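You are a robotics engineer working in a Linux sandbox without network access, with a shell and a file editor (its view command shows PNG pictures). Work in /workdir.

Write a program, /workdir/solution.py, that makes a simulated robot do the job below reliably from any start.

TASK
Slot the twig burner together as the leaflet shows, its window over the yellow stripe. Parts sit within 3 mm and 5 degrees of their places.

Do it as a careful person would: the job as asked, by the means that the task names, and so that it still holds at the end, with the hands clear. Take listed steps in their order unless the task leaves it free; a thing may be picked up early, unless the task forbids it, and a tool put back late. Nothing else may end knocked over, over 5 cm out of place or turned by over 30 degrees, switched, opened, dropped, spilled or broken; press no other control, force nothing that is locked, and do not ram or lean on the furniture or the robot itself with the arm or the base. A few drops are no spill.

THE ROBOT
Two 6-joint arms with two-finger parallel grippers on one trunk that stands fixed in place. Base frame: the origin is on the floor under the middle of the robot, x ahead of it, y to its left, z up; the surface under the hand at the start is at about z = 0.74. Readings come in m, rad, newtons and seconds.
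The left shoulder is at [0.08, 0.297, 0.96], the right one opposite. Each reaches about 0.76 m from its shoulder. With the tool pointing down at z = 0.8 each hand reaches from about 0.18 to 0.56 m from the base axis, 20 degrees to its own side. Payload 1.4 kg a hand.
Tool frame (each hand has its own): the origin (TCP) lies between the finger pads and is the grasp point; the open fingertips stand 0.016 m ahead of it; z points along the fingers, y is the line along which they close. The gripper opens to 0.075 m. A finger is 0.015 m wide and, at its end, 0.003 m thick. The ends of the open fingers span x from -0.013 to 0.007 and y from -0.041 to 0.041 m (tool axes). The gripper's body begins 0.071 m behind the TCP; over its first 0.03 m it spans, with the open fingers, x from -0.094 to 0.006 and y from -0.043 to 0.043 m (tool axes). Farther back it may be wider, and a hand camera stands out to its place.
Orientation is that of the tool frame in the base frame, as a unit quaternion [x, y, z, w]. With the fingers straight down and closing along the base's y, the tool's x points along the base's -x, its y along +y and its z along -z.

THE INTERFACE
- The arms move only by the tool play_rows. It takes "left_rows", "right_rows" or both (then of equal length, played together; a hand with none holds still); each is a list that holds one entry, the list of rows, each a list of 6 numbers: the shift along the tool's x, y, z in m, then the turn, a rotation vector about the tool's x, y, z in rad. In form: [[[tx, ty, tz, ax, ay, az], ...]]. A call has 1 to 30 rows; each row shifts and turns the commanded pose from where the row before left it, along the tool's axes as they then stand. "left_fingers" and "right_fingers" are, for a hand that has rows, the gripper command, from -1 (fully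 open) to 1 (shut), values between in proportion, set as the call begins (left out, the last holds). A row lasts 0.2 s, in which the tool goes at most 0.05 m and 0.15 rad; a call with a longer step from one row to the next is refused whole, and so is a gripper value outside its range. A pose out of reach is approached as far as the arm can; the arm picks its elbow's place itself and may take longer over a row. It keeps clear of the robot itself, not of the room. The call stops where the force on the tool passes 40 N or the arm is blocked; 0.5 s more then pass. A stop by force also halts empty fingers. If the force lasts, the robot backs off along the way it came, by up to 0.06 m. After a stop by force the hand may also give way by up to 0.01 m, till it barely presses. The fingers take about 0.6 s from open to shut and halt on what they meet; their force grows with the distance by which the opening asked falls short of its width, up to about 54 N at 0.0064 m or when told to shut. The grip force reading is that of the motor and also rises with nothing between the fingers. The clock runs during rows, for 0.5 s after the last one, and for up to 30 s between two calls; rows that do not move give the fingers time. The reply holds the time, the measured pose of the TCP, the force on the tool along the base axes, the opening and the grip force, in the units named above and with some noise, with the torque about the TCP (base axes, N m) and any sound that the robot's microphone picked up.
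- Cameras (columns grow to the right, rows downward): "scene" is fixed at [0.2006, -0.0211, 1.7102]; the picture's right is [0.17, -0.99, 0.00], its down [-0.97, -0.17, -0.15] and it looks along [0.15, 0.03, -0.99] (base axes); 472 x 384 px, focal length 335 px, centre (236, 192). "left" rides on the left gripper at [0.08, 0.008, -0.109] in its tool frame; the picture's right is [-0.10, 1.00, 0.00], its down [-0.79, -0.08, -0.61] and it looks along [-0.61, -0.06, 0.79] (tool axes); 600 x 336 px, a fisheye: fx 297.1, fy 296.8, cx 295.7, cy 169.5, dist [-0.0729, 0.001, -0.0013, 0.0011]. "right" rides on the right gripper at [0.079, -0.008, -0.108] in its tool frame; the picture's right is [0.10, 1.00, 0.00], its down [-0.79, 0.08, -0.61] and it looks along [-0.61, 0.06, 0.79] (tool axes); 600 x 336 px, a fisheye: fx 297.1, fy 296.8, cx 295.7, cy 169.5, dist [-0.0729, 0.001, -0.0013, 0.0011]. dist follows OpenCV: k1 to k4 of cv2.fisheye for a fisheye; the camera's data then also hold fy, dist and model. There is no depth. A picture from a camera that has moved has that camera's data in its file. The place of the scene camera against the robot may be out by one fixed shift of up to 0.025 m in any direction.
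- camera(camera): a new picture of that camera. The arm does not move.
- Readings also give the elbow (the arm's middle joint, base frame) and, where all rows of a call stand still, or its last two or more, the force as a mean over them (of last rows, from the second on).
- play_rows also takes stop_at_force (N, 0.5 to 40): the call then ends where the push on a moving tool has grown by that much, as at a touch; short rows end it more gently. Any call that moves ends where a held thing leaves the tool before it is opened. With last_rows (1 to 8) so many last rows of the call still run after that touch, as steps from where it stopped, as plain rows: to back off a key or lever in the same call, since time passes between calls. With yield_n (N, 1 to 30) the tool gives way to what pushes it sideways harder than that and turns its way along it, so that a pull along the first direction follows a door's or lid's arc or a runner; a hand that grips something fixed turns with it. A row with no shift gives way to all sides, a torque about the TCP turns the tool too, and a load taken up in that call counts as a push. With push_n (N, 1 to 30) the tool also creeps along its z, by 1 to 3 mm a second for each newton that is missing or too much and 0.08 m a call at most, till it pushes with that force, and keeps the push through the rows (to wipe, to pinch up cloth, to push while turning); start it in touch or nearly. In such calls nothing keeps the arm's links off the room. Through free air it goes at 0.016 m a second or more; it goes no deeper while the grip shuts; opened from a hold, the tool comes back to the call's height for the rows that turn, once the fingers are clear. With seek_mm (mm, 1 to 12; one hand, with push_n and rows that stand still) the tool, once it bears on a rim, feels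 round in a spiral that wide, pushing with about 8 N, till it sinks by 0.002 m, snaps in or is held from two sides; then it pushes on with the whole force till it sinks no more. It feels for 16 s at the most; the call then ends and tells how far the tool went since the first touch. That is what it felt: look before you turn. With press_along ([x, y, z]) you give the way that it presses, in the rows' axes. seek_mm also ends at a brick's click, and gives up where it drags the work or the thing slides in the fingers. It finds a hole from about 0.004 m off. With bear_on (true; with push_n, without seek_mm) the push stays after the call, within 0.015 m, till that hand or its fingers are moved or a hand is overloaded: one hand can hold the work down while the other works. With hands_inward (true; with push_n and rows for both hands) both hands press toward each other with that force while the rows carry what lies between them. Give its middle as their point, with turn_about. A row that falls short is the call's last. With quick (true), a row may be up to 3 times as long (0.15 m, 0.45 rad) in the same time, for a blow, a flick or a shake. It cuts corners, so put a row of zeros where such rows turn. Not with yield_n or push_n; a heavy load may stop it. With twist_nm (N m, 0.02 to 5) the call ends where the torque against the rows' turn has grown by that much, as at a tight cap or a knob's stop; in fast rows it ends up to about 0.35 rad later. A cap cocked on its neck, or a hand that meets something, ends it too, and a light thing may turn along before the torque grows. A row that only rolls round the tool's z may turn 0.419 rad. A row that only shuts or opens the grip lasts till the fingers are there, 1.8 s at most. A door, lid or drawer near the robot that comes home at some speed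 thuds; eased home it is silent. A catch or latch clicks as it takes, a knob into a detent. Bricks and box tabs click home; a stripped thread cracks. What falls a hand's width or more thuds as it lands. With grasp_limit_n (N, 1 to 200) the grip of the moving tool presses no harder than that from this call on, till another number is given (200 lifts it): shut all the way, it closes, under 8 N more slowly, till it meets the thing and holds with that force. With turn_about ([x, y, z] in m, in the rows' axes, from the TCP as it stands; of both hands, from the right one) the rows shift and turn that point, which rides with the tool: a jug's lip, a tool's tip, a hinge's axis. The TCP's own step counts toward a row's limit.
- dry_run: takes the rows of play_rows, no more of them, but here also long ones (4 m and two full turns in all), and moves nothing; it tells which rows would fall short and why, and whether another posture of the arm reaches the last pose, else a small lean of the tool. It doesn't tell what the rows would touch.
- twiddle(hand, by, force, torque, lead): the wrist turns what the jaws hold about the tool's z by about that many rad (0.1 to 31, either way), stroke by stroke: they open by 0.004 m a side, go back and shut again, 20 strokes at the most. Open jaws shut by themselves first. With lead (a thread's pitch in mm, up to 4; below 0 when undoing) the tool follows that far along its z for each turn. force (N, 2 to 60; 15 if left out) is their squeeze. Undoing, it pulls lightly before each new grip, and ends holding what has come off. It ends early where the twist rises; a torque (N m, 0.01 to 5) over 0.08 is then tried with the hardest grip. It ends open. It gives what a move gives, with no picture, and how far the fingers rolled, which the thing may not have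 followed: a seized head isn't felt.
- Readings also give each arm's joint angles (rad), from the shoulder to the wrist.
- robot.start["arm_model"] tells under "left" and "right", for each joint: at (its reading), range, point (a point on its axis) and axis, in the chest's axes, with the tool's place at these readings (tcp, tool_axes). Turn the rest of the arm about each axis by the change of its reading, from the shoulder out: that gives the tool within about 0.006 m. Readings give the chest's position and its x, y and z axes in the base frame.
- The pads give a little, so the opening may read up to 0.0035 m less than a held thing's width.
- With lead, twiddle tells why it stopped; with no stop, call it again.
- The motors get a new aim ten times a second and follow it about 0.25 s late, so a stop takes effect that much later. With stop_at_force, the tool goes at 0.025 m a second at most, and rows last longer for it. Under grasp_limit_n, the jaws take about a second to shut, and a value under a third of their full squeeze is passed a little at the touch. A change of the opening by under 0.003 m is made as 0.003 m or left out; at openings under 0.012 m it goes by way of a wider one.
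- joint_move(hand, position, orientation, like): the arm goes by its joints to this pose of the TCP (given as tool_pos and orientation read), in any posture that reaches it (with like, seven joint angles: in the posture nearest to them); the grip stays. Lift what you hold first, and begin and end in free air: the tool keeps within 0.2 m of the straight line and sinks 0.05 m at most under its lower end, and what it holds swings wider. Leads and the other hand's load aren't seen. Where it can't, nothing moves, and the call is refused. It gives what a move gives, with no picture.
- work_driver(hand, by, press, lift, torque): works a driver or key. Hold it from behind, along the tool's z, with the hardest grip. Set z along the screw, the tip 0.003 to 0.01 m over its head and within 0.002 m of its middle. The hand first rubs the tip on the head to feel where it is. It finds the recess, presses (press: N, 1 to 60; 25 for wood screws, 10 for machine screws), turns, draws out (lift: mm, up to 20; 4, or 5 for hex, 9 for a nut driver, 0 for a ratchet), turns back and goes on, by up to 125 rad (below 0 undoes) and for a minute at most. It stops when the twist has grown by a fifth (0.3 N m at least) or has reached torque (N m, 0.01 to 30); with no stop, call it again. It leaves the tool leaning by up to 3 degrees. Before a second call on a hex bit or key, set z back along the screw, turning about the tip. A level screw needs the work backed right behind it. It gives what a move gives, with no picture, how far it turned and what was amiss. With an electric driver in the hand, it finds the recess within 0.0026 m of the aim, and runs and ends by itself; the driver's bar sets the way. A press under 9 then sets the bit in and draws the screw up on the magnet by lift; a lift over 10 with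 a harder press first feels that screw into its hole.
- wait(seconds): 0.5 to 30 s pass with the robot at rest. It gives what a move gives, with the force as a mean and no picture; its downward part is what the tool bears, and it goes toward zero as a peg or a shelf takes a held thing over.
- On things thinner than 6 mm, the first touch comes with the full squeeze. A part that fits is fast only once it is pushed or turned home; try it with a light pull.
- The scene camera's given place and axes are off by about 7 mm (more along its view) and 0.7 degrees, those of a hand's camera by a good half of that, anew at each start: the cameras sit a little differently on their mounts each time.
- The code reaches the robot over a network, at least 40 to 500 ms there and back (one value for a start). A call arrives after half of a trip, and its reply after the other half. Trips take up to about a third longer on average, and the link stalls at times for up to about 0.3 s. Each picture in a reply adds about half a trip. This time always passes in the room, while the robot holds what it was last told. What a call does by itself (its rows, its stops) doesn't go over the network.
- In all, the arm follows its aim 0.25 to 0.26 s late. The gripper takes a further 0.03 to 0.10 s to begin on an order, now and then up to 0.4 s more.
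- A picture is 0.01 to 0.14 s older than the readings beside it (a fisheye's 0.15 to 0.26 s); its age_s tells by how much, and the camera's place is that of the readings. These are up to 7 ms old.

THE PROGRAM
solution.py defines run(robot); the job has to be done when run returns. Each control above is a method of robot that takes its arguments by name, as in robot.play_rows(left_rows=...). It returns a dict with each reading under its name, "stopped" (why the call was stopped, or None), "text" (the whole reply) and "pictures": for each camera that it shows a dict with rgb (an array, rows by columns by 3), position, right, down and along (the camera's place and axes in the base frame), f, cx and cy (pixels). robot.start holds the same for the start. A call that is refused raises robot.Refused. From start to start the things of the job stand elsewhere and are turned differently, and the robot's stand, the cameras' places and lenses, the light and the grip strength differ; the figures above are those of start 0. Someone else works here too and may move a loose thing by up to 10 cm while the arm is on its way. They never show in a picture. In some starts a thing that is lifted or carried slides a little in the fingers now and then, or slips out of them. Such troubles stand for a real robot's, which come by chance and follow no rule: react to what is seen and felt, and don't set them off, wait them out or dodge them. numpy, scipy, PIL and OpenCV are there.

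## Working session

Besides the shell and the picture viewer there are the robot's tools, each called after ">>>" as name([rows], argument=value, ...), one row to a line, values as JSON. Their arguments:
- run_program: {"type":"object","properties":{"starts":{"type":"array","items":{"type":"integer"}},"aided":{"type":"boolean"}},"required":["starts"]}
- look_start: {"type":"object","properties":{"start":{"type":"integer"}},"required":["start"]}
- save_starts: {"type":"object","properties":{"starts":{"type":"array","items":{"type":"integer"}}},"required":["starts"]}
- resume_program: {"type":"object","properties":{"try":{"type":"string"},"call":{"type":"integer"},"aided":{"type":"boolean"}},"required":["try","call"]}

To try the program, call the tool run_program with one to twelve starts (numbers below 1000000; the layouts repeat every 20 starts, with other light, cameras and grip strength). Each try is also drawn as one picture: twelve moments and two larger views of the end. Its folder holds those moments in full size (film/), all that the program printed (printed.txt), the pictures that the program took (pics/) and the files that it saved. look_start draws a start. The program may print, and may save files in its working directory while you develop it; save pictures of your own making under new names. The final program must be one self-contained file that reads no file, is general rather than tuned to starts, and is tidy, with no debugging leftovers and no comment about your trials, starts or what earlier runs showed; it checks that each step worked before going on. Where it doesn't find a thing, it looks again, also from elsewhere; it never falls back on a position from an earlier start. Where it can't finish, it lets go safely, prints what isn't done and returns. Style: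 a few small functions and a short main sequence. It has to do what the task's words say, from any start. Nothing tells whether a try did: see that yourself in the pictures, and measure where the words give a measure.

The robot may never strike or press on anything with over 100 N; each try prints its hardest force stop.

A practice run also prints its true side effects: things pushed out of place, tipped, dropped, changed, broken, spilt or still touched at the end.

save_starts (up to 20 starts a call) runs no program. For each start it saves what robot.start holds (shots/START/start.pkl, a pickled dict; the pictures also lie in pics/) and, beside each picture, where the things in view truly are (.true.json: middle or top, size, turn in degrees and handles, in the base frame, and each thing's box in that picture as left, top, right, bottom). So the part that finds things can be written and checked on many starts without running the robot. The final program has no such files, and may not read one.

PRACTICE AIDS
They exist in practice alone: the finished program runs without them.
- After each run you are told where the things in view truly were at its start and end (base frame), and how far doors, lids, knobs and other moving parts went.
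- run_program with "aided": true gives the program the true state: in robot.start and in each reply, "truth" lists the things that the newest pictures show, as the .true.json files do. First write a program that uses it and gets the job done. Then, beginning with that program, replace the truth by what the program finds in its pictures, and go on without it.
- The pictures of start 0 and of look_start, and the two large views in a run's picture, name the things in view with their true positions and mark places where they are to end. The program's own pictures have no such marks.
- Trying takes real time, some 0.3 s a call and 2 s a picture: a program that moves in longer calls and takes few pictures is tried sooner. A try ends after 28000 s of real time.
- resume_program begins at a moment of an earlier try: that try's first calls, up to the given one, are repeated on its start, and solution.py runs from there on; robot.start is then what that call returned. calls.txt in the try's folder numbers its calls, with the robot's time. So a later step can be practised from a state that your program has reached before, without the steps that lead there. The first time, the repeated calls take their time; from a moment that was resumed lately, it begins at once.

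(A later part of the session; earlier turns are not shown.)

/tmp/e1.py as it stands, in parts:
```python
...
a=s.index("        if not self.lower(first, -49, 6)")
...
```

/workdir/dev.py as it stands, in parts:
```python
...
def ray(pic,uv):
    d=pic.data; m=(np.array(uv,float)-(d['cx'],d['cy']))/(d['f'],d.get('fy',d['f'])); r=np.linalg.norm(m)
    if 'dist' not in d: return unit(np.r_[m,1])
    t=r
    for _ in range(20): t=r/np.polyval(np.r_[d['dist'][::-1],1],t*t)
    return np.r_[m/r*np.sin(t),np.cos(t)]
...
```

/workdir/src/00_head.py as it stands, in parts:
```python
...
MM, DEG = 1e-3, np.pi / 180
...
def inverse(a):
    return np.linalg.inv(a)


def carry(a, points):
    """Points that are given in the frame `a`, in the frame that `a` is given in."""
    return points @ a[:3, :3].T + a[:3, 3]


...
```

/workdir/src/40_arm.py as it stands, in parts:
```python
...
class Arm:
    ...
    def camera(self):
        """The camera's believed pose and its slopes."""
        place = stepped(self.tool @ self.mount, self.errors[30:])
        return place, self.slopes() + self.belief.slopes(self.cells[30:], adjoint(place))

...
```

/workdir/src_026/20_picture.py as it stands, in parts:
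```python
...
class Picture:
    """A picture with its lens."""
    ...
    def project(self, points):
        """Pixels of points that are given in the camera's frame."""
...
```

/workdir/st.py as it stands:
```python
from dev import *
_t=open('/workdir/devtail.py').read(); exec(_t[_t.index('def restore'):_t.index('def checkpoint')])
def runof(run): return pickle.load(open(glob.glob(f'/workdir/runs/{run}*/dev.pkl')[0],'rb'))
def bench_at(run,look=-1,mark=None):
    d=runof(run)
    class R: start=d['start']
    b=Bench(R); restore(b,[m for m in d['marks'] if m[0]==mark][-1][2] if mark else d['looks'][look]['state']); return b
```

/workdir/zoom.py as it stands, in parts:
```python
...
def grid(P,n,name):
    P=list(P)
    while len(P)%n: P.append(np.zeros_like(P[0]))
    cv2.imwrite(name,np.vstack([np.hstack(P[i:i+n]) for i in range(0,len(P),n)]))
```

View /workdir/view/a.png

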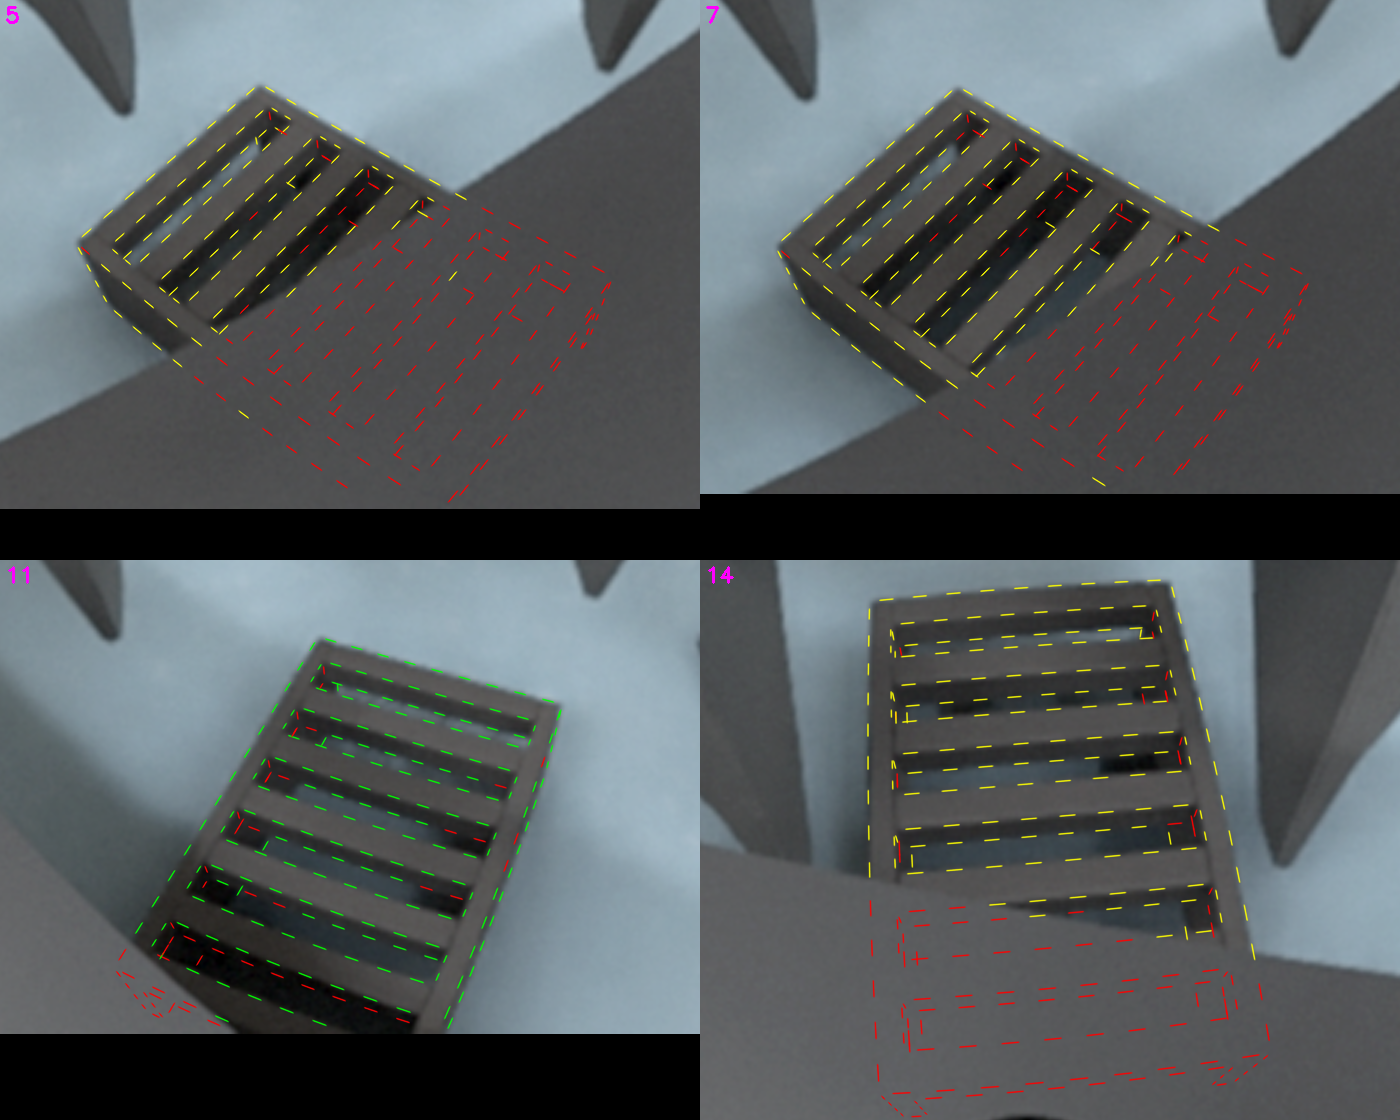

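```bash
cd /workdir && cat dev.py zoom.py && cat > t24.py <<'E'
from st import *
from zoom import grid
out=[]
for run,i in (('028_start74',5),('028_start74',7),('028_start74',11),('028_start74',14),('028_start74',12),('028_start74',1)):
    d=runof(run); L=d['looks'][i]; b=bench_at(run,i); P=Picture(L['data'])
    eye=b.overhead if L['side']=='scene' else b.arms[L['side']=='right']
    cam=inverse(eye.camera()[0]); im=(255*(L['data']['rgb'][:,:,::-1]/255.)**.7).astype(np.uint8).copy()
    for x,z,c in ((0.162,0.854,(0,255,0)),(0.162,0.798,(0,0,255))):
        pts=carry(cam,np.c_[np.full(200,x),np.linspace(-.45,.45,200),np.full(200,z)]); px=P.project(pts[pts[:,2]>0])
        for p in px: cv2.circle(im,tuple(int(v) for v in p),1,c,-1)
    im=cv2.resize(im,(600,336)); out.append(im)
grid(out,2,'view/a.png')
E
python3 t24.py; grep -n 'mark pick lower' -A45 runs/028_start60/log.txt | cut -c1-160
```

```text
import pickle,sys,glob,os,time,json
def load(*names):
    for n in names: exec(compile(open(f'/workdir/src/{n}.py').read(),n,'exec'),globals())
load(*[os.path.basename(f)[:-3] for f in sorted(glob.glob('/workdir/src/[0-8]*.py'))])
from zoom import *
np.set_printoptions(linewidth=200,precision=2,suppress=True)
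def pic_of(r): return Picture(list(r['pictures'].values())[0])
def draw(pic,items,s=3,box=None,g=0.7,flip=True):
    """items: list of (Edges,color)"""
    im=(255*(pic.rgb[:,:,::-1]/255.)**g).astype(np.uint8)
    im=cv2.resize(im,None,fx=s,fy=s,interpolation=cv2.INTER_CUBIC)
    for e,col in items:
        for k,(p,a) in enumerate(zip(e.pixel,e.along)):
            c=col if not hasattr(e,'share') or e.share[k].sum()>0.4 else (0,0,255)
            A=((p-0.4*a+0.5)*s-0.5)*16;B=((p+0.4*a+0.5)*s-0.5)*16
            cv2.line(im,tuple(int(v) for v in A),tuple(int(v) for v in B),c,1,cv2.LINE_AA,4)
    if box is not None:
        x,y,w,h=box; im=cv2.copyMakeBorder(im,300*s,300*s,300*s,300*s,0); x=int(x-w/2+300)*s;y=int(y-h/2+300)*s
        im=im[y:y+h*s,x:x+w*s]
    return np.ascontiguousarray(im[::-1,::-1]) if flip and 'dist' in pic.data else im
rng=np.random.default_rng(0)
def fit_one(pic,shape,place,sig=(8e-3,0.04),others=(),n=3,cov=None):
    spread=np.diag([sig[0]**2]*3+[sig[1]**2]*3)
    A=adjoint(inverse(place))
    cam=np.diag([(sig[0]*0.7)**2]*3+[(sig[1]*.5)**2]*3)
    spread=spread*0.5+A@cam@A.T if cov is None else cov
    for k in range(n):
        e=Edges(pic,shape,place,[(shape,place)]+list(others))
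        if len(e.index)<8: return place,None
        e.match(spread,rng); place=stepped(place,e.step)
        if k==0: lead=e.lead
        spread=np.linalg.inv(e.firm/60+np.linalg.inv(spread))
    e.lead=lead
    return place,e
def shape_fit(make,par,free,obs,it=4):
    """obs: list of [pic,place,others]; refines shape parameters and places"""
    for _ in range(it):
        S=make(par);D=[]
        for f in free:
            S2=make({**par,f:par[f]+0.01}); 
            D.append(((S2.a[S.edge]*(1-S.share[:,None])+S2.b[S.edge]*S.share[:,None])-S.point)/0.01)
        H=np.eye(len(free))/4**2;b=np.zeros(len(free));res=[]
        for o in obs:
            o[1],e=fit_one(o[0],S,o[1],(1e-3,0.005),o[2],2)
            if e is None: continue
            e.search(4,5); miss,near=e.weights(e.step,1.2 if _<it-2 else 0.7); sh=near/(near.sum(1,keepdims=True)+0.15)
            w=sh.sum(1); r=(sh*miss).sum(1)/(w+1e-9)
            Jp=np.stack([np.sum(d[e.index]*e.slope[:,:3],1) for d in D],1); Jc=e.slope
            Hc=np.linalg.inv(Jc.T*w@Jc+np.diag([1e4]*3+[400]*3)); X_=Jp.T*w@Jc
            H+=Jp.T*w@Jp-X_@Hc@X_.T; b+=Jp.T@(w*r)-X_@Hc@(Jc.T@(w*r)); res.append(np.sqrt((w*r*r).sum()/w.sum()))
        d=np.linalg.solve(H,b)
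        for f,x in zip(free,d): par[f]+=x
    sd=np.sqrt(np.diag(np.linalg.inv(H)))
    print(' '.join(f'{f}={par[f]:.2f}({s:.2f})' for f,s in zip(free,sd)),'rms',np.mean(res).round(2))
    return par
def ray(pic,uv):
    d=pic.data; m=(np.array(uv,float)-(d['cx'],d['cy']))/(d['f'],d.get('fy',d['f'])); r=np.linalg.norm(m)
    if 'dist' not in d: return unit(np.r_[m,1])
    t=r
    for _ in range(20): t=r/np.polyval(np.r_[d['dist'][::-1],1],t*t)
    return np.r_[m/r*np.sin(t),np.cos(t)]
def hit(pic,C,uv,n,c):
    v=C[:3,:3]@ray(pic,uv); o=C[:3,3]; return o+v*(c-o@n)/(v@n)
def tool_of(r,side): return pose(r[side+'_tool_pos'],Rotation.from_quat(r[side+'_orientation']).as_matrix())
import cv2,numpy as np
def up(im,g=0.7): return (255*(im[::-1,::-1,::-1]/255.)**g).astype(np.uint8)
def crop(im,x,y,w,h,s=4):
    im=cv2.copyMakeBorder(im,300,300,300,300,cv2.BORDER_CONSTANT)
    return cv2.resize(im[300+y-h//2:300+y+h//2,300+x-w//2:300+x+w//2],None,fx=s,fy=s,interpolation=cv2.INTER_CUBIC)
def grid(P,n,name):
    P=list(P)
    while len(P)%n: P.append(np.zeros_like(P[0]))
    cv2.imwrite(name,np.vstack([np.hstack(P[i:i+n]) for i in range(0,len(P),n)]))
379:== mark pick lower pot bar call 476
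380-  grip left (0, 0, 0, 0, 1.6, 0.0)
381-
382-look 121 l | bar comb ok n28 q0.80 d1.3/0.3 | lower pot bar ok n73 q0.80 d0.3/0.3 
383-  grip left (0, 0, 0, 0, 1.6, 0.0)
384-
385-look 122 l | foot plate ok n92 q0.78 d0.9/0.2 | bar comb ok n75 q0.69 d0.6/0.2 | lower pot bar ok n78 q0.78 d0.2/0.8 
386-look 123 l | foot plate ok n85 q0.78 d0.3/0.0 | bar comb ok n71 q0.61 d0.3/0.0 | lower pot bar ok n81 q0.60 d0.5/0.4 
387-look 124 l | foot plate ok n83 q0.80 d0.5/0.1 | bar comb NO n67 q0.43 d0.0/0.0 | lower pot bar NO n85 q0.49 d0.0/0.0 
388-look 125 s 
389-  search scene bar comb 0.57 [225.  202.5  10. ]
390-  grip left (0, 0, 0, 0, 1.5, 0.0)
391-
392-look 126 l | foot plate ok n123 q0.76 d0.5/0.1 | bar comb ok n52 q0.78 d1.5/0.9 | lower pot bar ok n73 q0.79 d0.3/0.1 
393-  grip left (0, 0, 0, 0, 1.6, 0.0)
394-
395-look 127 l | foot plate ok n90 q0.80 d0.2/0.0 | bar comb ok n75 q0.67 d0.2/0.1 | lower pot bar ok n78 q0.74 d0.5/0.8 
396-look 128 l | foot plate ok n87 q0.80 d0.3/0.0 | bar comb ok n74 q0.65 d0.1/0.0 | lower pot bar ok n81 q0.58 d0.1/0.2 
397-look 129 l | foot plate ok n84 q0.78 d0.3/0.0 | bar comb NO n67 q0.47 d0.0/0.0 | lower pot bar ok n85 q0.54 d0.6/0.0 
398-look 130 s 
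399-  search scene bar comb 0.55 [225.  202.5  10. ]
400-  grip left (0, 0, 0, 0, 1.5, 0.0)
401-
402-look 131 l | bar comb ok n25 q0.79 d1.2/1.5 | lower pot bar ok n73 q0.81 d0.2/0.5 
403-  grip left (0, 0, 0, 0, 1.6, 0.0)
404-
405-look 132 l | foot plate ok n92 q0.79 d0.4/0.1 | bar comb ok n76 q0.69 d0.6/0.3 | lower pot bar ok n78 q0.76 d0.5/0.9 
406-look 133 l | foot plate ok n87 q0.79 d0.2/0.0 | bar comb ok n71 q0.69 d0.2/0.1 | lower pot bar ok n81 q0.60 d0.5/0.2 
407-look 134 l | foot plate ok n83 q0.78 d0.1/0.0 | bar comb NO n67 q0.45 d0.0/0.0 | lower pot bar ok n85 q0.51 d0.4/0.1 
408-look 135 s 
409-  search scene bar comb 0.55 [225.  202.5  10. ]
410-  grip left (0, 0, 0, 0, 1.5, 0.0)
411-
412-look 136 l | bar comb ok n23 q0.80 d1.6/1.3 | lower pot bar ok n73 q0.82 d0.2/0.3 
413-  grip left (0, 0, 0, 0, 1.6, 0.0)
414-
415-look 137 l | foot plate ok n94 q0.79 d0.1/0.0 | bar comb ok n76 q0.67 d0.6/0.1 | lower pot bar ok n78 q0.66 d0.4/0.6 
416-look 138 l | foot plate ok n85 q0.79 d0.3/0.0 | bar comb ok n73 q0.56 d0.1/0.0 | lower pot bar ok n84 q0.57 d0.2/0.2 
417-look 139 l | foot plate ok n83 q0.77 d0.2/0.0 | bar comb NO n68 q0.42 d0.0/0.0 | lower pot bar ok n85 q0.52 d0.2/0.3 
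418-look 140 s 
419-  search scene bar comb 0.56 [225. 205.  10.]
420-  grip left (0, 0, 0, 0, 1.6, 0.0)
421-
422-look 141 l | bar comb ok n27 q0.79 d1.1/1.1 | lower pot bar ok n73 q0.80 d0.2/0.2 
423-  grip left (0, 0, 0, 0, 1.7, 0.0)
424-
```

View /workdir/view/a.png

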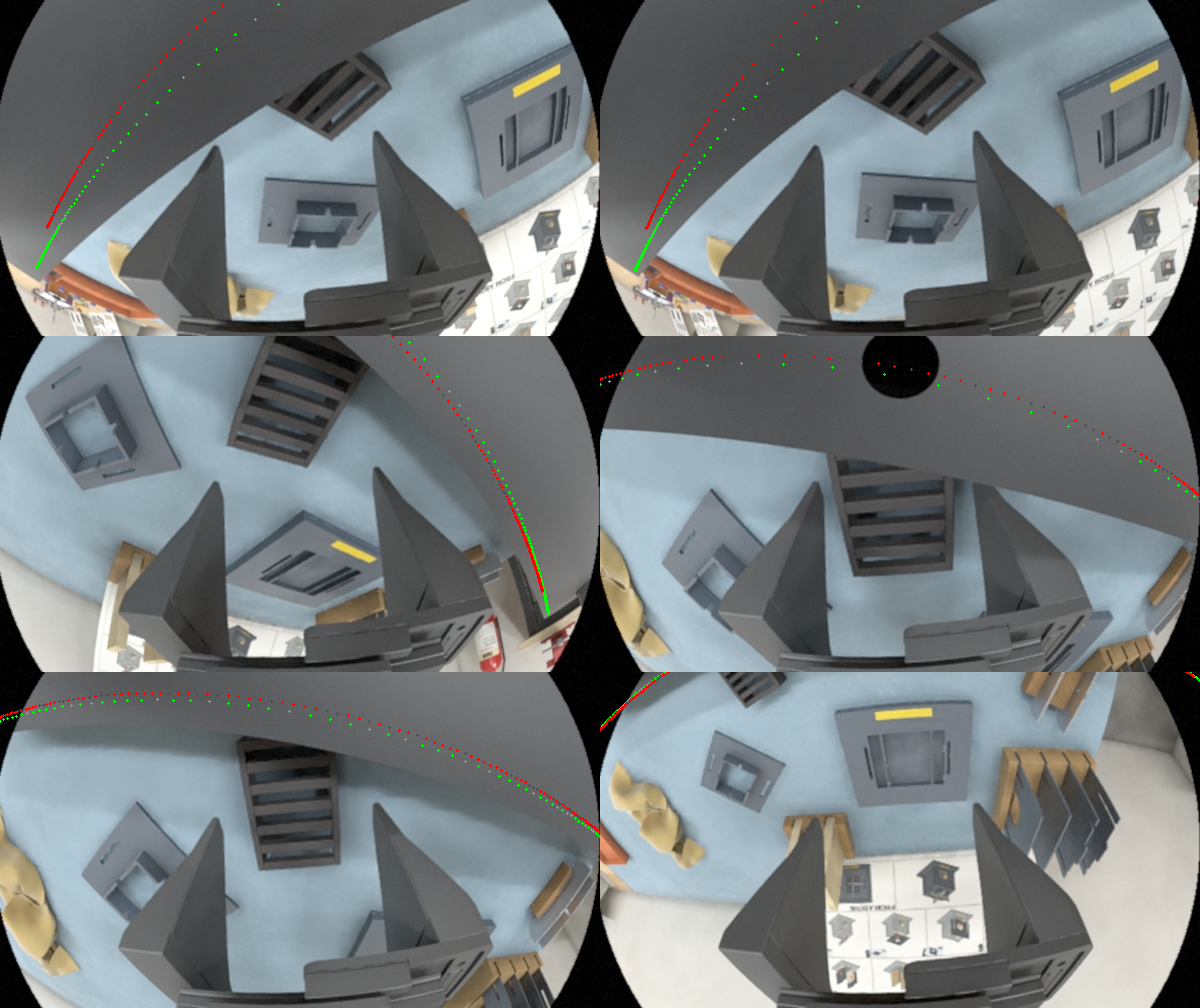

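```bash
cd /workdir && cat > t25.py <<'E'
from st import *
from zoom import grid
from scipy.optimize import least_squares
obs={5:[(60,285),(130,210),(200,150),(260,110),(380,42),(450,12)],7:[(60,280),(130,185),(200,118),(240,92),(350,30)],11:[(380,40),(440,105),(480,175)],14:[(10,93),(100,96),(200,112),(400,155),(500,182),(590,210)],12:[(30,58),(120,53),(220,62),(400,97),(500,128)]}
run='028_start74'; d=runof(run); R=[]
for i,px in obs.items():
    L=d['looks'][i]; b=bench_at(run,i); P=Picture(L['data']); eye=b.arms[0]
    for name,C in (('bel',eye.camera()[0]),('read',P.given)):
        for uv in px: R.append((name,i,C[:3,3],C[:3,:3]@ray(P,uv)))
    print(i,eye.camera()[0][:3,3],P.given[:3,3])
for name in ('bel','read'):
    Q=[r for r in R if r[0]==name]
    def f(p): return [o[0]+v[0]*(p[1]-o[2])/v[2]-p[0] for _,_,o,v in Q]
    s=least_squares(f,(0.16,0.85)); print(name,s.x*1e3,(s.fun*1e3).round(0))
E
python3 t25.py; python3 show.py 028_start60 122 124 raw=1 s=1.2
```

```text
5 [ 0.15 -0.09  0.9 ] [ 0.15 -0.08  0.91]
7 [ 0.15 -0.09  0.9 ] [ 0.15 -0.08  0.91]
11 [ 0.16 -0.18  0.9 ] [ 0.17 -0.18  0.91]
14 [ 0.16 -0.14  0.88] [ 0.17 -0.14  0.89]
12 [ 0.16 -0.14  0.92] [ 0.16 -0.14  0.93]
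bel [162.33 883.45] [ 7. -0. -1. -1. -1. -1.  4. -2. -3. -2. -2.  4.  5.  6. -3. -3. -3. -3. -3. -3.  1.  2.  2.  2.  2.]
read [168.95 878.96] [ 4. -2. -3. -3. -2. -2.  7. -2. -3. -2. -1. -0. -0.  1. -0. -0.  0.  0.  1.  1.  2.  1.  2.  1.  1.]
```

View /workdir/view/a.png

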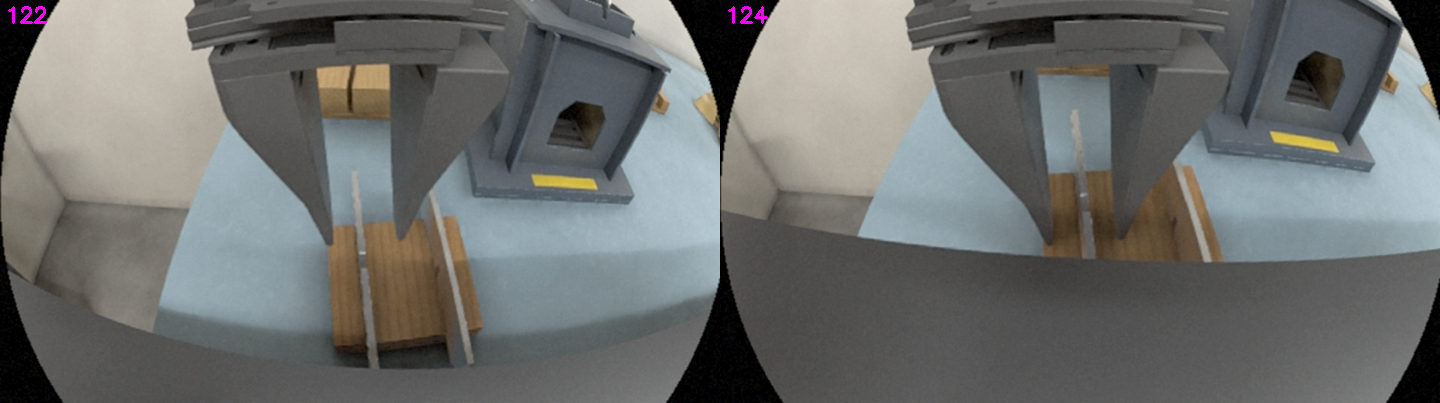

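```bash
cd /workdir && cat > t25.py <<'E'
from st import *
from zoom import grid
from scipy.optimize import least_squares
O={'028_start74':{5:[(60,285),(130,210),(200,150),(260,110),(380,42),(450,12)],7:[(60,280),(130,185),(200,118),(240,92),(350,30)],11:[(380,40),(440,105),(480,175)],14:[(10,93),(100,96),(200,112),(400,155),(500,182),(590,210)],12:[(30,58),(120,53),(220,62),(400,97),(500,128)]},
 '028_start60':{122:[(600-u/1.2,336-v/1.2) for u,v in ((50,295),(200,348),(400,368),(600,350),(680,333))],124:[(600-(u-720)/1.2,336-v/1.2) for u,v in ((740,215),(900,242),(1150,262),(1400,252))]}}
for run,obs in O.items():
  d=runof(run); R=[]
  for i,px in obs.items():
    L=d['looks'][i]; b=bench_at(run,i); P=Picture(L['data']); eye=b.arms[0]
    for name,C in (('bel',eye.camera()[0]),('read',P.given)):
        for uv in px: R.append((name,i,C[:3,3],C[:3,:3]@ray(P,uv)))
    v=R[-3][3]; print(i,eye.camera()[0][:3,3]*1e3,P.given[:3,3]*1e3, [round(np.degrees(np.arctan2(r[3][0],-r[3][2]))) for r in R if r[1]==i and r[0]=='bel'])
  for name in ('bel','read'):
    Q=[r for r in R if r[0]==name]
    def f(p): return [np.arctan2(v[0],-v[2])-np.arctan2(p[0]-o[0],o[2]-p[1]) for _,_,o,v in Q]
    s=least_squares(f,(0.16,0.85)); print(name,s.x*1e3,(s.fun/DEG).round(0))
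E
python3 t25.py
```

```text
5 [151.58 -92.08 900.14] [151.7 -83.5 908.3] [46, 32, 29, 29, 29, 30]
7 [153.26 -89.8  898.8 ] [154.5 -80.9 910.8] [41, 25, 23, 24, 25]
11 [ 164.79 -184.23  899.87] [ 166.5 -177.   907. ] [7, 7, 11]
14 [ 160.79 -141.46  878.96] [ 165.3 -136.2  891.3] [19, 19, 20, 21, 22, 23]
12 [ 158.23 -141.05  918.89] [ 164.4 -135.1  930.2] [9, 9, 10, 10, 9]
bel [170.71 858.31] [22.  7.  5.  5.  5.  5. 18.  1. -0.  0.  1. -1. -1.  3. -7. -7. -6. -5. -4. -3. -3. -3. -2. -2. -3.]
read [170.45 874.49] [ 7. -1. -3. -3. -2. -1. 10. -2. -4. -3. -2. -3. -3.  1. -1. -1. -0.  1.  2.  3.  1.  0.  1.  1. -0.]
122 [143.88 216.51 925.12] [145.8 214.4 926.7] [9, 10, 11, 11, 10]
124 [142.23 218.81 884.52] [144.2 216.6 885.8] [27, 28, 28, 30]
bel [155.34 860.08] [-1. -0.  1.  1. -0. -1. -0.  0.  1.]
read [158.24 860.73] [ 1.  0.  1.  0. -2. -0.  0. -0.  0.]
```

```bash
cd /workdir && ./lg 028_start75 220 | sed -n 10,62p; ./fa 028_start75 grate 10; ./fa 028_start60 grate 10
```

```text
 search right foot plate 0.72 [377.5 22.5 0. ]
| foot plate ok n278 q0.83 d4.5/1.5 
== mark pick fire grate call 13
 grip left (0, -15, 0, 0, 0.8, 0.0)
 grip left (0, -15, 0, 0, 0.8, 0.0)
 > gripped off [-149.5 -2.6 -4.1] [0. -0. -10.4] F [-0.1 0.3 -0. ] w 0.0519 lag [-1.2 0.2 -0.4] tcp in part [1.3 0. 21.7] call 25
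 > lifted off [-150. -1.7 26.6] [-0.2 0.4 -10.5] F [0.3 0.2 -3.9] w 0.0519 lag [0.3 0.6 -7.3] tcp in part [1.8 0. 21.2] call 28
== mark fit fire grate call 31
 [-3. -3. -3.5 5. 4. ] [-1.8 -3.1 -2.7]
 [-3. -3. -3.9 5. 4. 0. 6. ] [-2.6 0.8 -3.3]
 [-3 0 -9 5 4 0 3] [-2.5 0.3 -6.1]
 [0 0 -8 5 4 12 4] [2. 0. -1.5]
 [0. 0. -17.] [5.7 2.5 0.8]
 > missed off [-7.7 2.8 8.2] [0.9 1.6 -0.1] F [0.9 -0.4 -0.8] w 0.0519 lag [-6. 5.4 -6.6] tcp in part [1.9 -0.1 21.4] call 45
 [-3. -3. -3.5 5. 4. ] [-1.1 -1.4 -4.3]
 [-3. -3. -3.9 5. 4. 0. 6. ] [-1.9 1.3 -4.3]
 [-3 0 -9 5 4 0 3] [-2.2 1.4 -6.5]
 [0 0 -8 5 4 12 4] [2. 0.3 -3. ]
 [0. 0. -17.] [1.6 -0.6 -5.1]
 > tried off [-1. 0.8 3.9] [-0.1 0.8 0.1] F [1.4 0.1 3.9] w 0.0519 lag [-0.4 1.5 9.2] tcp in part [2.1 -0.1 20.8] call 59
 > missed off [-1.2 1. 6.5] [-0.2 0.8 0.1] F [-3.3 2. -1.8] w 0.0519 lag [0. 1.7 -11.1] tcp in part [2.2 -0.2 20.6] call 61
 [-3. -3. -3.5 5. 4. ] [-3.1 -2.6 -3.7]
 [-3. -3. -3.9 5. 4. 0. 6. ] [-1.7 1.8 -3.2]
 [-3 0 -9 5 4 0 3] [-2.4 1.1 -5.2]
 [0 0 -8 5 4 12 4] [2.8 0.7 -3.2]
 [0. 0. -17.] [0.9 -0.2 -4.1]
 > missed off [-0.9 0.6 5.3] [-0.6 1.2 0.4] F [-0.1 0.1 -2.2] w 0.0519 lag [-1.1 0.6 -11.6] tcp in part [2.1 -0.2 20.7] call 75
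 [-3. -3. -3.5 5. 4. ] [-1.5 -2.3 -3.9]
 [-3. -3. -3.9 5. 4. 0. 6. ] [-2.8 1.1 -2.9]
 [-3 0 -9 5 4 0 3] [-2.7 0.8 -5.8]
 [0 0 -8 5 4 12 4] [2.7 -0.4 -2.1]
 [0. 0. -17.] [0.9 -0.1 -4.1]
 > missed off [-0.1 -0.1 6.6] [-0.3 0.9 0.3] F [0.4 -0.1 -2.3] w 0.0519 lag [-0.4 0.2 -10. ] tcp in part [1.8 -0.2 21.4] call 88
 [-3. -3. -3.5 5. 4. ] [-5.3 -3.6 1. ]
 [-3. -3. -3.9 5. 4. 0. 6. ] [-4.1 1. 0.2]
 [-3. -3. -4.3 5. 4. 0. 12. ] [-4.7 7.1 1.5]
 > missed off [1.9 8.7 25.7] [-1.5 -3.9 -0.1] F [-0.4 0.5 -2.1] w 0.0519 lag [-2.9 0.8 -8.9] tcp in part [1.9 -0.1 21.3] call 100
 [-3. -3. -3.5 5. 4. ] [-2.6 -3.4 -2.5]
 [-3. -3. -3.9 5. 4. 0. 6. ] [-2.3 0.8 -3.4]
 [-3 0 -9 5 4 0 3] [-3.2 0.4 -5.5]
 [0 0 -8 5 4 12 4] [1.9 -0.3 -1.8]
 [0. 0. -17.] [6.7 3.1 1.4]
 > missed off [-9.4 3.5 8.3] [1.4 1.9 0. ] F [1.3 -0.4 0.2] w 0.0519 lag [-6.4 5.3 -4.4] tcp in part [1.8 -0.1 21.4] call 114
 [-3. -3. -3.5 5. 4. ] [-3.2 -2.9 -1.5]
 [-3. -3. -3.9 5. 4. 0. 6. ] [-3.4 1. -2.3]
 [-3. -3. -4.3 5. 4. 0. 12. ] [-4.2 1.9 -0.8]
 [-3. -3. -4.7 5. 4. 0. 18. ] [-5.1 3.1 -0.6]
 [-3. -3. -5.1 5. 4. 0. 24. ] [-5.8 3.6 -0.1]
 [-3. -3. -5.5 5. 4. 0. 30. ] [-6. 3.9 0.2]
 [-3 0 -9 5 4 0 3] [-1.9 0.6 -6.3]
 [0 0 -8 5 4 12 4] [3.5 0.2 -1.3]
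 [0. 0. -17.] [6.4 3. 1. ]
 > missed off [-6.6 2.1 8.2] [1. 1.1 -0. ] F [-0.4 -0.2 -0.9] w 0.0519 lag [-5.1 3.3 -5.8] tcp in part [1.9 -0.1 21.3] call 132
75 f -2,-3,-3 -3,1,-3 -2,0,-6 2,0,-2 6,2,1 M
75 f -1,-1,-4 -2,1,-4 -2,1,-6 2,0,-3 2,-1,-5 M
75 f -3,-3,-4 -2,2,-3 -2,1,-5 3,1,-3 1,0,-4 M
75 f -2,-2,-4 -3,1,-3 -3,1,-6 3,0,-2 1,0,-4 M
75 f -5,-4,1 -4,1,0 -5,7,2 M
75 f -3,-3,-2 -2,1,-3 -3,0,-6 2,0,-2 7,3,1 M
75 f -3,-3,-2 -3,1,-2 -4,2,-1 -5,3,-1 -6,4,-0 -6,4,0 -2,1,-6 4,0,-1 6,3,1 M
75 f -3,-4,-1 -2,1,-2 -2,0,-6 3,0,-2 8,4,2 M
75 f -3,-3,-4 -1,1,-4 -1,1,-6 3,0,-3 2,0,-4 M
75 f -4,-5,-2 -2,1,-2 -3,1,-2 -4,2,-1 -5,3,-0 -5,4,0 -1,0,-6 2,-1,-1 7,1,2 M
60 f -4,-4,-2 -2,0,-4 -2,0,-7 2,0,-5 0,0,-7 L
```

```bash
cd /workdir && ./fa 028_start65 "" 10; ./lg 028_start65 220 | grep -n -A200 'mark pick right side' | grep -E '>|mark|tops|grip|!|\*' | cut -c1-190 | head -40
```

```text
65 f -4,-4,-3 -3,1,-4 -4,1,-7 1,0,-6 -1,1,-8 L
65 l -3,-4,-1 -3,-3,-1 -4,0,-1 -4,2,-1 -4,3,-1 -4,3,-1 -5,1,-6 -2,-1,-6 -1,0,-8 L
65 r -2,-5,-0 -2,-2,-1 -3,0,-1 -4,2,-2 -4,0,-6 2,0,-5 0,0,-8 L
65 r -6,-1,1 -6,0,0 -6,1,0 -6,2,-0 -5,4,-3 -6,2,-3 -4,3,-2 1,2,-3 -1,2,-7 L
65 l -6,-6,1 -6,-5,1 -7,-4,1 -6,-1,0 -7,2,0 -7,5,-2 -6,-2,-3 -5,-3,-2 2,-3,-3 0,-2,-7 L
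65 p L47.8/-48.7 s1,0,3 l0,1,-8 l0,1,-23 l0,1,-35 l0,1,-41 l0,0,-46 s1,1,-52 l1,1,-56 l-3,1,-57 s-1,0,-51 l-2,1,-59 s0,0,-60 l1,0,-56 l-2,0,-56 s0,1,-58 l-3,1,-59 l-2,1,-60 s-6,2,-62 l2,0,-61 l4,0,-59 M
65 p L54.6/-54.7 s7,0,4 l7,0,-11 l6,0,-21 l6,0,-36 l6,0,-48 s6,0,-50 l6,0,-54 l6,0,-57 s6,0,-50 l3,1,-56 l2,1,-56 s10,0,-50 l9,0,-56 l9,0,-57 M
65 p L-53.8/54.4 s6,0,3 l6,0,-10 l6,1,-21 l7,0,-36 l8,0,-47 s7,-1,-49 l7,2,-59 s2,1,-60 l10,1,-55 l10,0,-55 s-3,1,-61 l1,2,-59 l2,-1,-59 s-9,1,-63 l-4,0,-61 l-1,0,-59 M
65 p L44.7/-48.5 s0,0,4 l-1,5,-3 l-2,4,-5 s1,0,2 l0,2,-3 l-5,10,-6 s0,0,2 l-3,8,-5 l-2,7,-5 s3,-3,2 M
65 p L48.0/-48.8 s0,0,5 l-1,2,-4 l-1,1,-4 s1,0,2 l-1,5,-4 l-1,3,-4 s3,0,2 l0,1,-3 l-1,4,-4 s1,-1,2 M
65 p L48.0/-50.4 s3,0,3 l2,2,1 l1,2,-0 s2,-1,7 l1,0,-2 l2,0,-3 s2,0,5 l2,0,-3 l2,0,-3 s4,-2,3 M
65 p L48.0/-49.7 s1,0,5 l0,2,0 l0,2,-0 s3,0,9 l2,0,-1 l1,0,-2 l-9,2,-5 l-13,3,-8 s4,1,-3 l3,0,-4 l1,0,-6 s4,0,-2 M
65 p L48.0/-51.3 s4,-1,4 l2,2,-1 l2,2,-2 s5,-1,5 l4,3,0 l4,3,-0 s4,0,6 l2,1,-1 l1,1,-2 s5,1,6 M
65 p L48.0/-52.6 s5,0,3 l3,2,-1 l2,2,-2 s6,-1,4 l4,1,0 l2,2,-1 s6,0,4 l3,2,-1 l2,2,-2 s5,0,4 M
65 p L48.0/-52.3 s4,1,5 l3,2,-0 l1,2,-2 s6,0,3 l4,4,-0 l4,4,-1 s3,-1,6 l1,2,-0 l2,2,-1 s6,0,5 M
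57:== mark pick right side plate call 155
58- grip left (0, 15, 0, 0, 0.0, 0.0)
59- grip left (0, 15, 0, 0, 0.0, 0.0)
60- > gripped off [62. 282.8 1.2] [0.1 -0.1 4.9] F [-0.5 -0.1 -0. ] w 0.0025 lag [-0.1 -1.6 -1.3] tcp in part [-1.7 0.5 131.9] call 174
61- > lifted off [57.6 283.8 47.3] [0.5 1.1 4.7] F [3.7 -0.2 -2.6] w 0.0025 lag [-2.9 -2.4 -13.1] tcp in part [-1.3 0.1 131.2] call 177
62-== mark fit right side plate call 180
72- > tried off [0.5 -0.7 -0.1] [-0.4 0.1 -0.3] F [0.5 -0.6 1.5] w 0.0025 lag [-5.3 1.8 0.3] tcp in part [-1.8 0.2 131.5] call 198
73- > left off [0.5 -0.5 -0. ] [-0.3 0. -0.1] F [-2. 0.4 -0.7] w 0.0155 lag [-0.1 0. -5. ] tcp in part [-4.1 2.3 173.5] call 203
74-== mark pick left side plate call 204
75- grip left (0, 15, 0, 0, 0.0, 0.0)
76- grip left (0, 15, 0, 0, 0.0, 0.0)
77- > gripped off [65.8 150.7 1.2] [0.1 -0.1 4.7] F [0.5 -0.2 0.1] w 0.0023 lag [0.2 1.2 -0.9] tcp in part [-0.3 -0. 133.7] call 221
78- > lifted off [64. 150.3 43.9] [-0.2 -0.3 4.9] F [-1. -0.2 -3.4] w 0.0023 lag [-4.6 -0.1 -16.2] tcp in part [0.5 -0.1 133.1] call 224
79-== mark fit left side plate call 227
90- > tried off [-0.1 -1.3 0.2] [0.3 0.6 0.2] F [-0.1 0.3 1.6] w 0.0023 lag [-6.3 4.4 -2.1] tcp in part [0.5 -0.1 133.3] call 245
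91- > left off [-0.4 -0.8 -0.1] [-0.4 0.3 0.3] F [-0.8 0.3 -0.9] w 0.0153 lag [1. -0.1 -3.9] tcp in part [-0.7 -1.1 176.7] call 250
92- liner tops [36. -36.1]
93-== mark pick plain plate call 253
94- grip left (0, 30, 0, 0, 0.0, 0.0)
95- grip left (0, 30, 0, 0, 0.0, 0.0)
96- > gripped off [163.2 -20.5 -6. ] [0.1 -0.1 -85.2] F [0.7 -0.1 1. ] w 0.0027 lag [-0.1 -0.6 2.2] tcp in part [-2.4 0.4 109.2] call 264
97- > lifted off [164.4 -24.4 39.4] [-1.1 -1.3 -84.6] F [0.3 0.3 -3.4] w 0.0027 lag [-9.8 -0.2 -17.9] tcp in part [-2.6 -0.1 109.2] call 268
98-== mark fit plain plate call 271
120- > missed off [-23.8 -0.2 87.2] [-0.6 6.7 0.2] F [-0.4 0.6 -3.3] w 0.0027 lag [5.8 2.2 -8. ] tcp in part [-3. 0.1 109.7] call 313
136- > missed off [-12.2 -4.6 122.5] [-0.1 -5.8 -0.4] F [-4.7 0.5 -5.5] w 0.0027 lag [-0.4 4.6 -13.2] tcp in part [-2.6 0.1 109.6] call 342
154- > missed off [-31.3 -5.3 89.2] [-3.2 3.3 1.3] F [-0.5 -2.9 -6.8] w 0.0027 lag [8.5 -22.2 -13.7] tcp in part [-2.9 -0. 110.5] call 378
166- > missed off [-5.3 -6.6 132.1] [-0.8 -5.5 0.2] F [-0.8 -0.6 -3.5] w 0.0027 lag [-0.9 4.4 -14.9] tcp in part [-3. -0. 110.5] call 408
178- > missed off [-2.2 -1.4 137.8] [0.2 -6.3 0.1] F [-0.8 -0.2 -2.9] w 0.0027 lag [-1.7 3.5 -11.6] tcp in part [-3. 0. 110.3] call 438
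190- > missed off [-4. -3. 138.3] [0.1 -6.4 -0.2] F [-1.8 -0.1 -3.7] w 0.0027 lag [-1.3 3.6 -9.2] tcp in part [-2.9 0. 110. ] call 463
204- > missed off [-12. -10.9 125.8] [-1.7 -4.1 0.3] F [-0.6 0.5 -3.5] w 0.0027 lag [-2.4 1.7 -8.8] tcp in part [-2.8 0. 109.9] call 494
216- > missed off [-6. 1.1 136.4] [0.7 -5.8 0.1] F [0.3 -0.9 -3. ] w 0.0027 lag [-1.6 3.7 -12.5] tcp in part [-2.6 -0. 109.4] call 523
228- > missed off [-6.8 -3. 133.6] [-0.3 -6.3 -0. ] F [-0.3 -0.5 -3.3] w 0.0027 lag [-2.4 4. -11.6] tcp in part [-2.3 0. 109.3] call 549
240- > missed off [-6.2 -0.4 137.8] [0.4 -6. 0.1] F [-1.7 0.9 -2.6] w 0.0027 lag [-1.9 3.9 -10.1] tcp in part [-2.2 0. 109.1] call 579
245-<run_path>.Trouble: the plain plate does not go in
```

```bash
cd /workdir && grep -n -A75 'mark fit plain' runs/028_start65/log.txt | grep . | sed 's/  */ /g' | cut -c1-230 | head -70
```

```text
211:== mark fit plain plate call 271
212-
213-look 72 r | foot plate ok n46 q0.71 d3.1/0.4 | plain plate ok n101 q0.77 d2.5/1.0 | right side plate ok n149 q0.77 d0.9/0.4 | left side plate ok n90 q0.75 d0.3/0.6 
214-look 73 l | foot plate ok n12 q0.69 d0.2/0.0 | plain plate ok n83 q0.75 d0.1/0.0 | right side plate ok n119 q0.71 d0.7/0.2 
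215- leans 47.836143484894826 -48.707190100166244
216- steer [0.7 0. 4. 0. 6. ] [ 0.9 -0.2 3.1]
217- lower [ 0.7 0. -9.4 6. ] [-0.2 1.1 -7.7]
218- lower [ 0.7 0. -21.9 6. ] [ -0.1 1.2 -23.1]
219- lower [ 0.7 0. -34.5 6. ] [ 0. 0.7 -35.3]
220- lower [ 0.7 0. -47. 6. ] [ -0.4 1.2 -41.4]
221- lower [ 0.7 0. -47. 6. ] [ -0.4 0.3 -45.6]
222- steer [ 0.7 0. -50. 0. 6. ] [ 0.9 0.7 -52. ]
223- lower [ 0.7 0. -62. 6. ] [ 0.9 1. -56.4]
224- lower [ 0.7 0. -62. 6. ] [ -2.9 0.8 -57.2]
225- steer [ -1.3 0. -50. 0. 6. ] [ -0.7 -0.1 -51.4]
226- lower [ -1.3 0. -62. 6. ] [ -1.6 0.6 -59.2]
227- steer [ 0.2 0. -61. 0. 6. ] [ 0.1 -0.3 -59.5]
228- lower [ 0.2 0. -65. 0. ] [ 0.8 -0.2 -56.1]
229- lower [ 0.2 0. -65. 0. ] [ -1.9 -0.2 -56.5]
230- steer [ 2.2 0. -61. 0. 6. ] [ 0.4 0.7 -58. ]
231- lower [ 2.2 0. -65. 0. ] [ -3. 1.1 -59.4]
232- lower [ 2.2 0. -65. 0. ] [ -2.4 0.9 -60.3]
233- steer [ -1.8 0. -61. 0. 6. ] [ -6. 1.7 -61.8]
234- lower [ -1.8 0. -65. 0. ] [ 2.1 0.1 -60.6]
235- lower [ -1.8 0. -65. 0. ] [ 3.8 0.1 -59.1]
236-
237-look 74 l | foot plate ok n16 q0.51 d0.7/0.1 | plain plate ok n83 q0.75 d0.4/0.1 
238- > missed off [-23.8 -0.2 87.2] [-0.6 6.7 0.2] sd [1.7 0.5 1. ] [0.2 0.5 0.3] F [-0.4 0.6 -3.3] w 0.0027 lag [ 5.8 2.2 -8. ] tcp in part [ -3. 0.1 109.7] call 313
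239-
240-look 75 r | foot plate ok n51 q0.76 d0.2/0.0 | plain plate ok n82 q0.72 d0.9/0.2 | right side plate ok n169 q0.77 d0.9/5.7 | left side plate ok n77 q0.81 d0.4/5.2 
241-look 76 l | foot plate ok n16 q0.54 d0.1/0.0 | plain plate ok n83 q0.75 d0.0/0.0 | right side plate ok n116 q0.68 d0.4/0.2 | left side plate ok n48 q0.73 d0.1/0.9 
242- leans 54.56673560294373 -54.72557168224423
243- steer [6.7 0. 4. 0. 6. ] [7.1 0.5 3.6]
244- lower [ 6.7 0. -9. 6. ] [ 7.4 -0. -11.1]
245- lower [ 6.7 0. -21.7 6. ] [ 5.5 0.2 -20.9]
246- lower [ 6.7 0. -34.3 6. ] [ 5.6 0.1 -35.8]
247- lower [ 6.7 0. -47. 6. ] [ 5.7 0.4 -48.3]
248- steer [ 6.7 0. -50. 0. 6. ] [ 5.9 -0.1 -50.4]
249- lower [ 6.7 0. -62. 6. ] [ 5.9 0.3 -54.1]
250- lower [ 6.7 0. -62. 6. ] [ 6.1 0.5 -57. ]
251- steer [ 4.7 0. -50. 0. 6. ] [ 5.5 0.3 -49.7]
252- lower [ 4.7 0. -62. 6. ] [ 3.1 0.6 -56.2]
253- lower [ 4.7 0. -62. 6. ] [ 2.4 1.1 -56.4]
254- steer [ 8.7 0. -50. 0. 6. ] [ 10.1 -0.4 -50.5]
255- lower [ 8.7 0. -62. 6. ] [ 9. 0.4 -56.2]
256- lower [ 8.7 0. -62. 6. ] [ 8.9 0.5 -56.8]
257-
258-look 77 l | plain plate ok n83 q0.76 d0.3/0.2 
259- > missed off [-12.2 -4.6 122.5] [-0.1 -5.8 -0.4] sd [1.7 1.1 1.1] [0.2 0.5 0.3] F [-4.7 0.5 -5.5] w 0.0027 lag [ -0.4 4.6 -13.2] tcp in part [ -2.6 0.1 109.6] call 342
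260-
261-look 78 r | foot plate ok n51 q0.77 d0.2/0.0 | plain plate ok n124 q0.74 d0.5/0.1 | right side plate ok n169 q0.77 d0.5/5.9 | left side plate ok n90 q0.76 d0.2/5.3 
262-look 79 l | plain plate ok n84 q0.75 d0.0/0.0 | right side plate ok n103 q0.77 d0.2/0.0 
263- leans -53.75595852601987 54.412761677542335
264- steer [6.4 0. 4. 0. 6. ] [6.4 0.3 3.1]
265- lower [ 6.4 0. -9.4 6. ] [ 6.3 0.3 -10. ]
266- lower [ 6.4 0. -21.9 6. ] [ 6.5 0.9 -20.7]
267- lower [ 6.4 0. -34.5 6. ] [ 7.3 0.2 -35.9]
268- lower [ 6.4 0. -47. 6. ] [ 7.5 0.3 -46.9]
269- steer [ 6.4 0. -50. 0. 6. ] [ 6.8 -0.7 -49.3]
270- lower [ 6.4 0. -62. 6. ] [ 7.2 2. -58.7]
271- steer [ -4.5 0. -61. 0. 6. ] [ 2.3 0.7 -59.6]
272- lower [ -4.5 0. -65. 0. ] [ 10.2 0.7 -55.1]
273- lower [ -4.5 0. -65. 0. ] [ 9.7 0.1 -55.3]
274- steer [ -2.5 0. -61. 0. 6. ] [ -3.4 1. -61.1]
275- lower [ -2.5 0. -65. 0. ] [ 0.7 1.5 -59.3]
276- lower [ -2.5 0. -65. 0. ] [ 2.2 -0.6 -58.6]
277- steer [ -6.5 0. -61. 0. 6. ] [ -8.9 1.3 -63. ]
278- lower [ -6.5 0. -65. 0. ] [ -4.4 -0.1 -60.7]
279- lower [ -6.5 0. -65. 0. ] [ -1.4 0.1 -59. ]
280-
```

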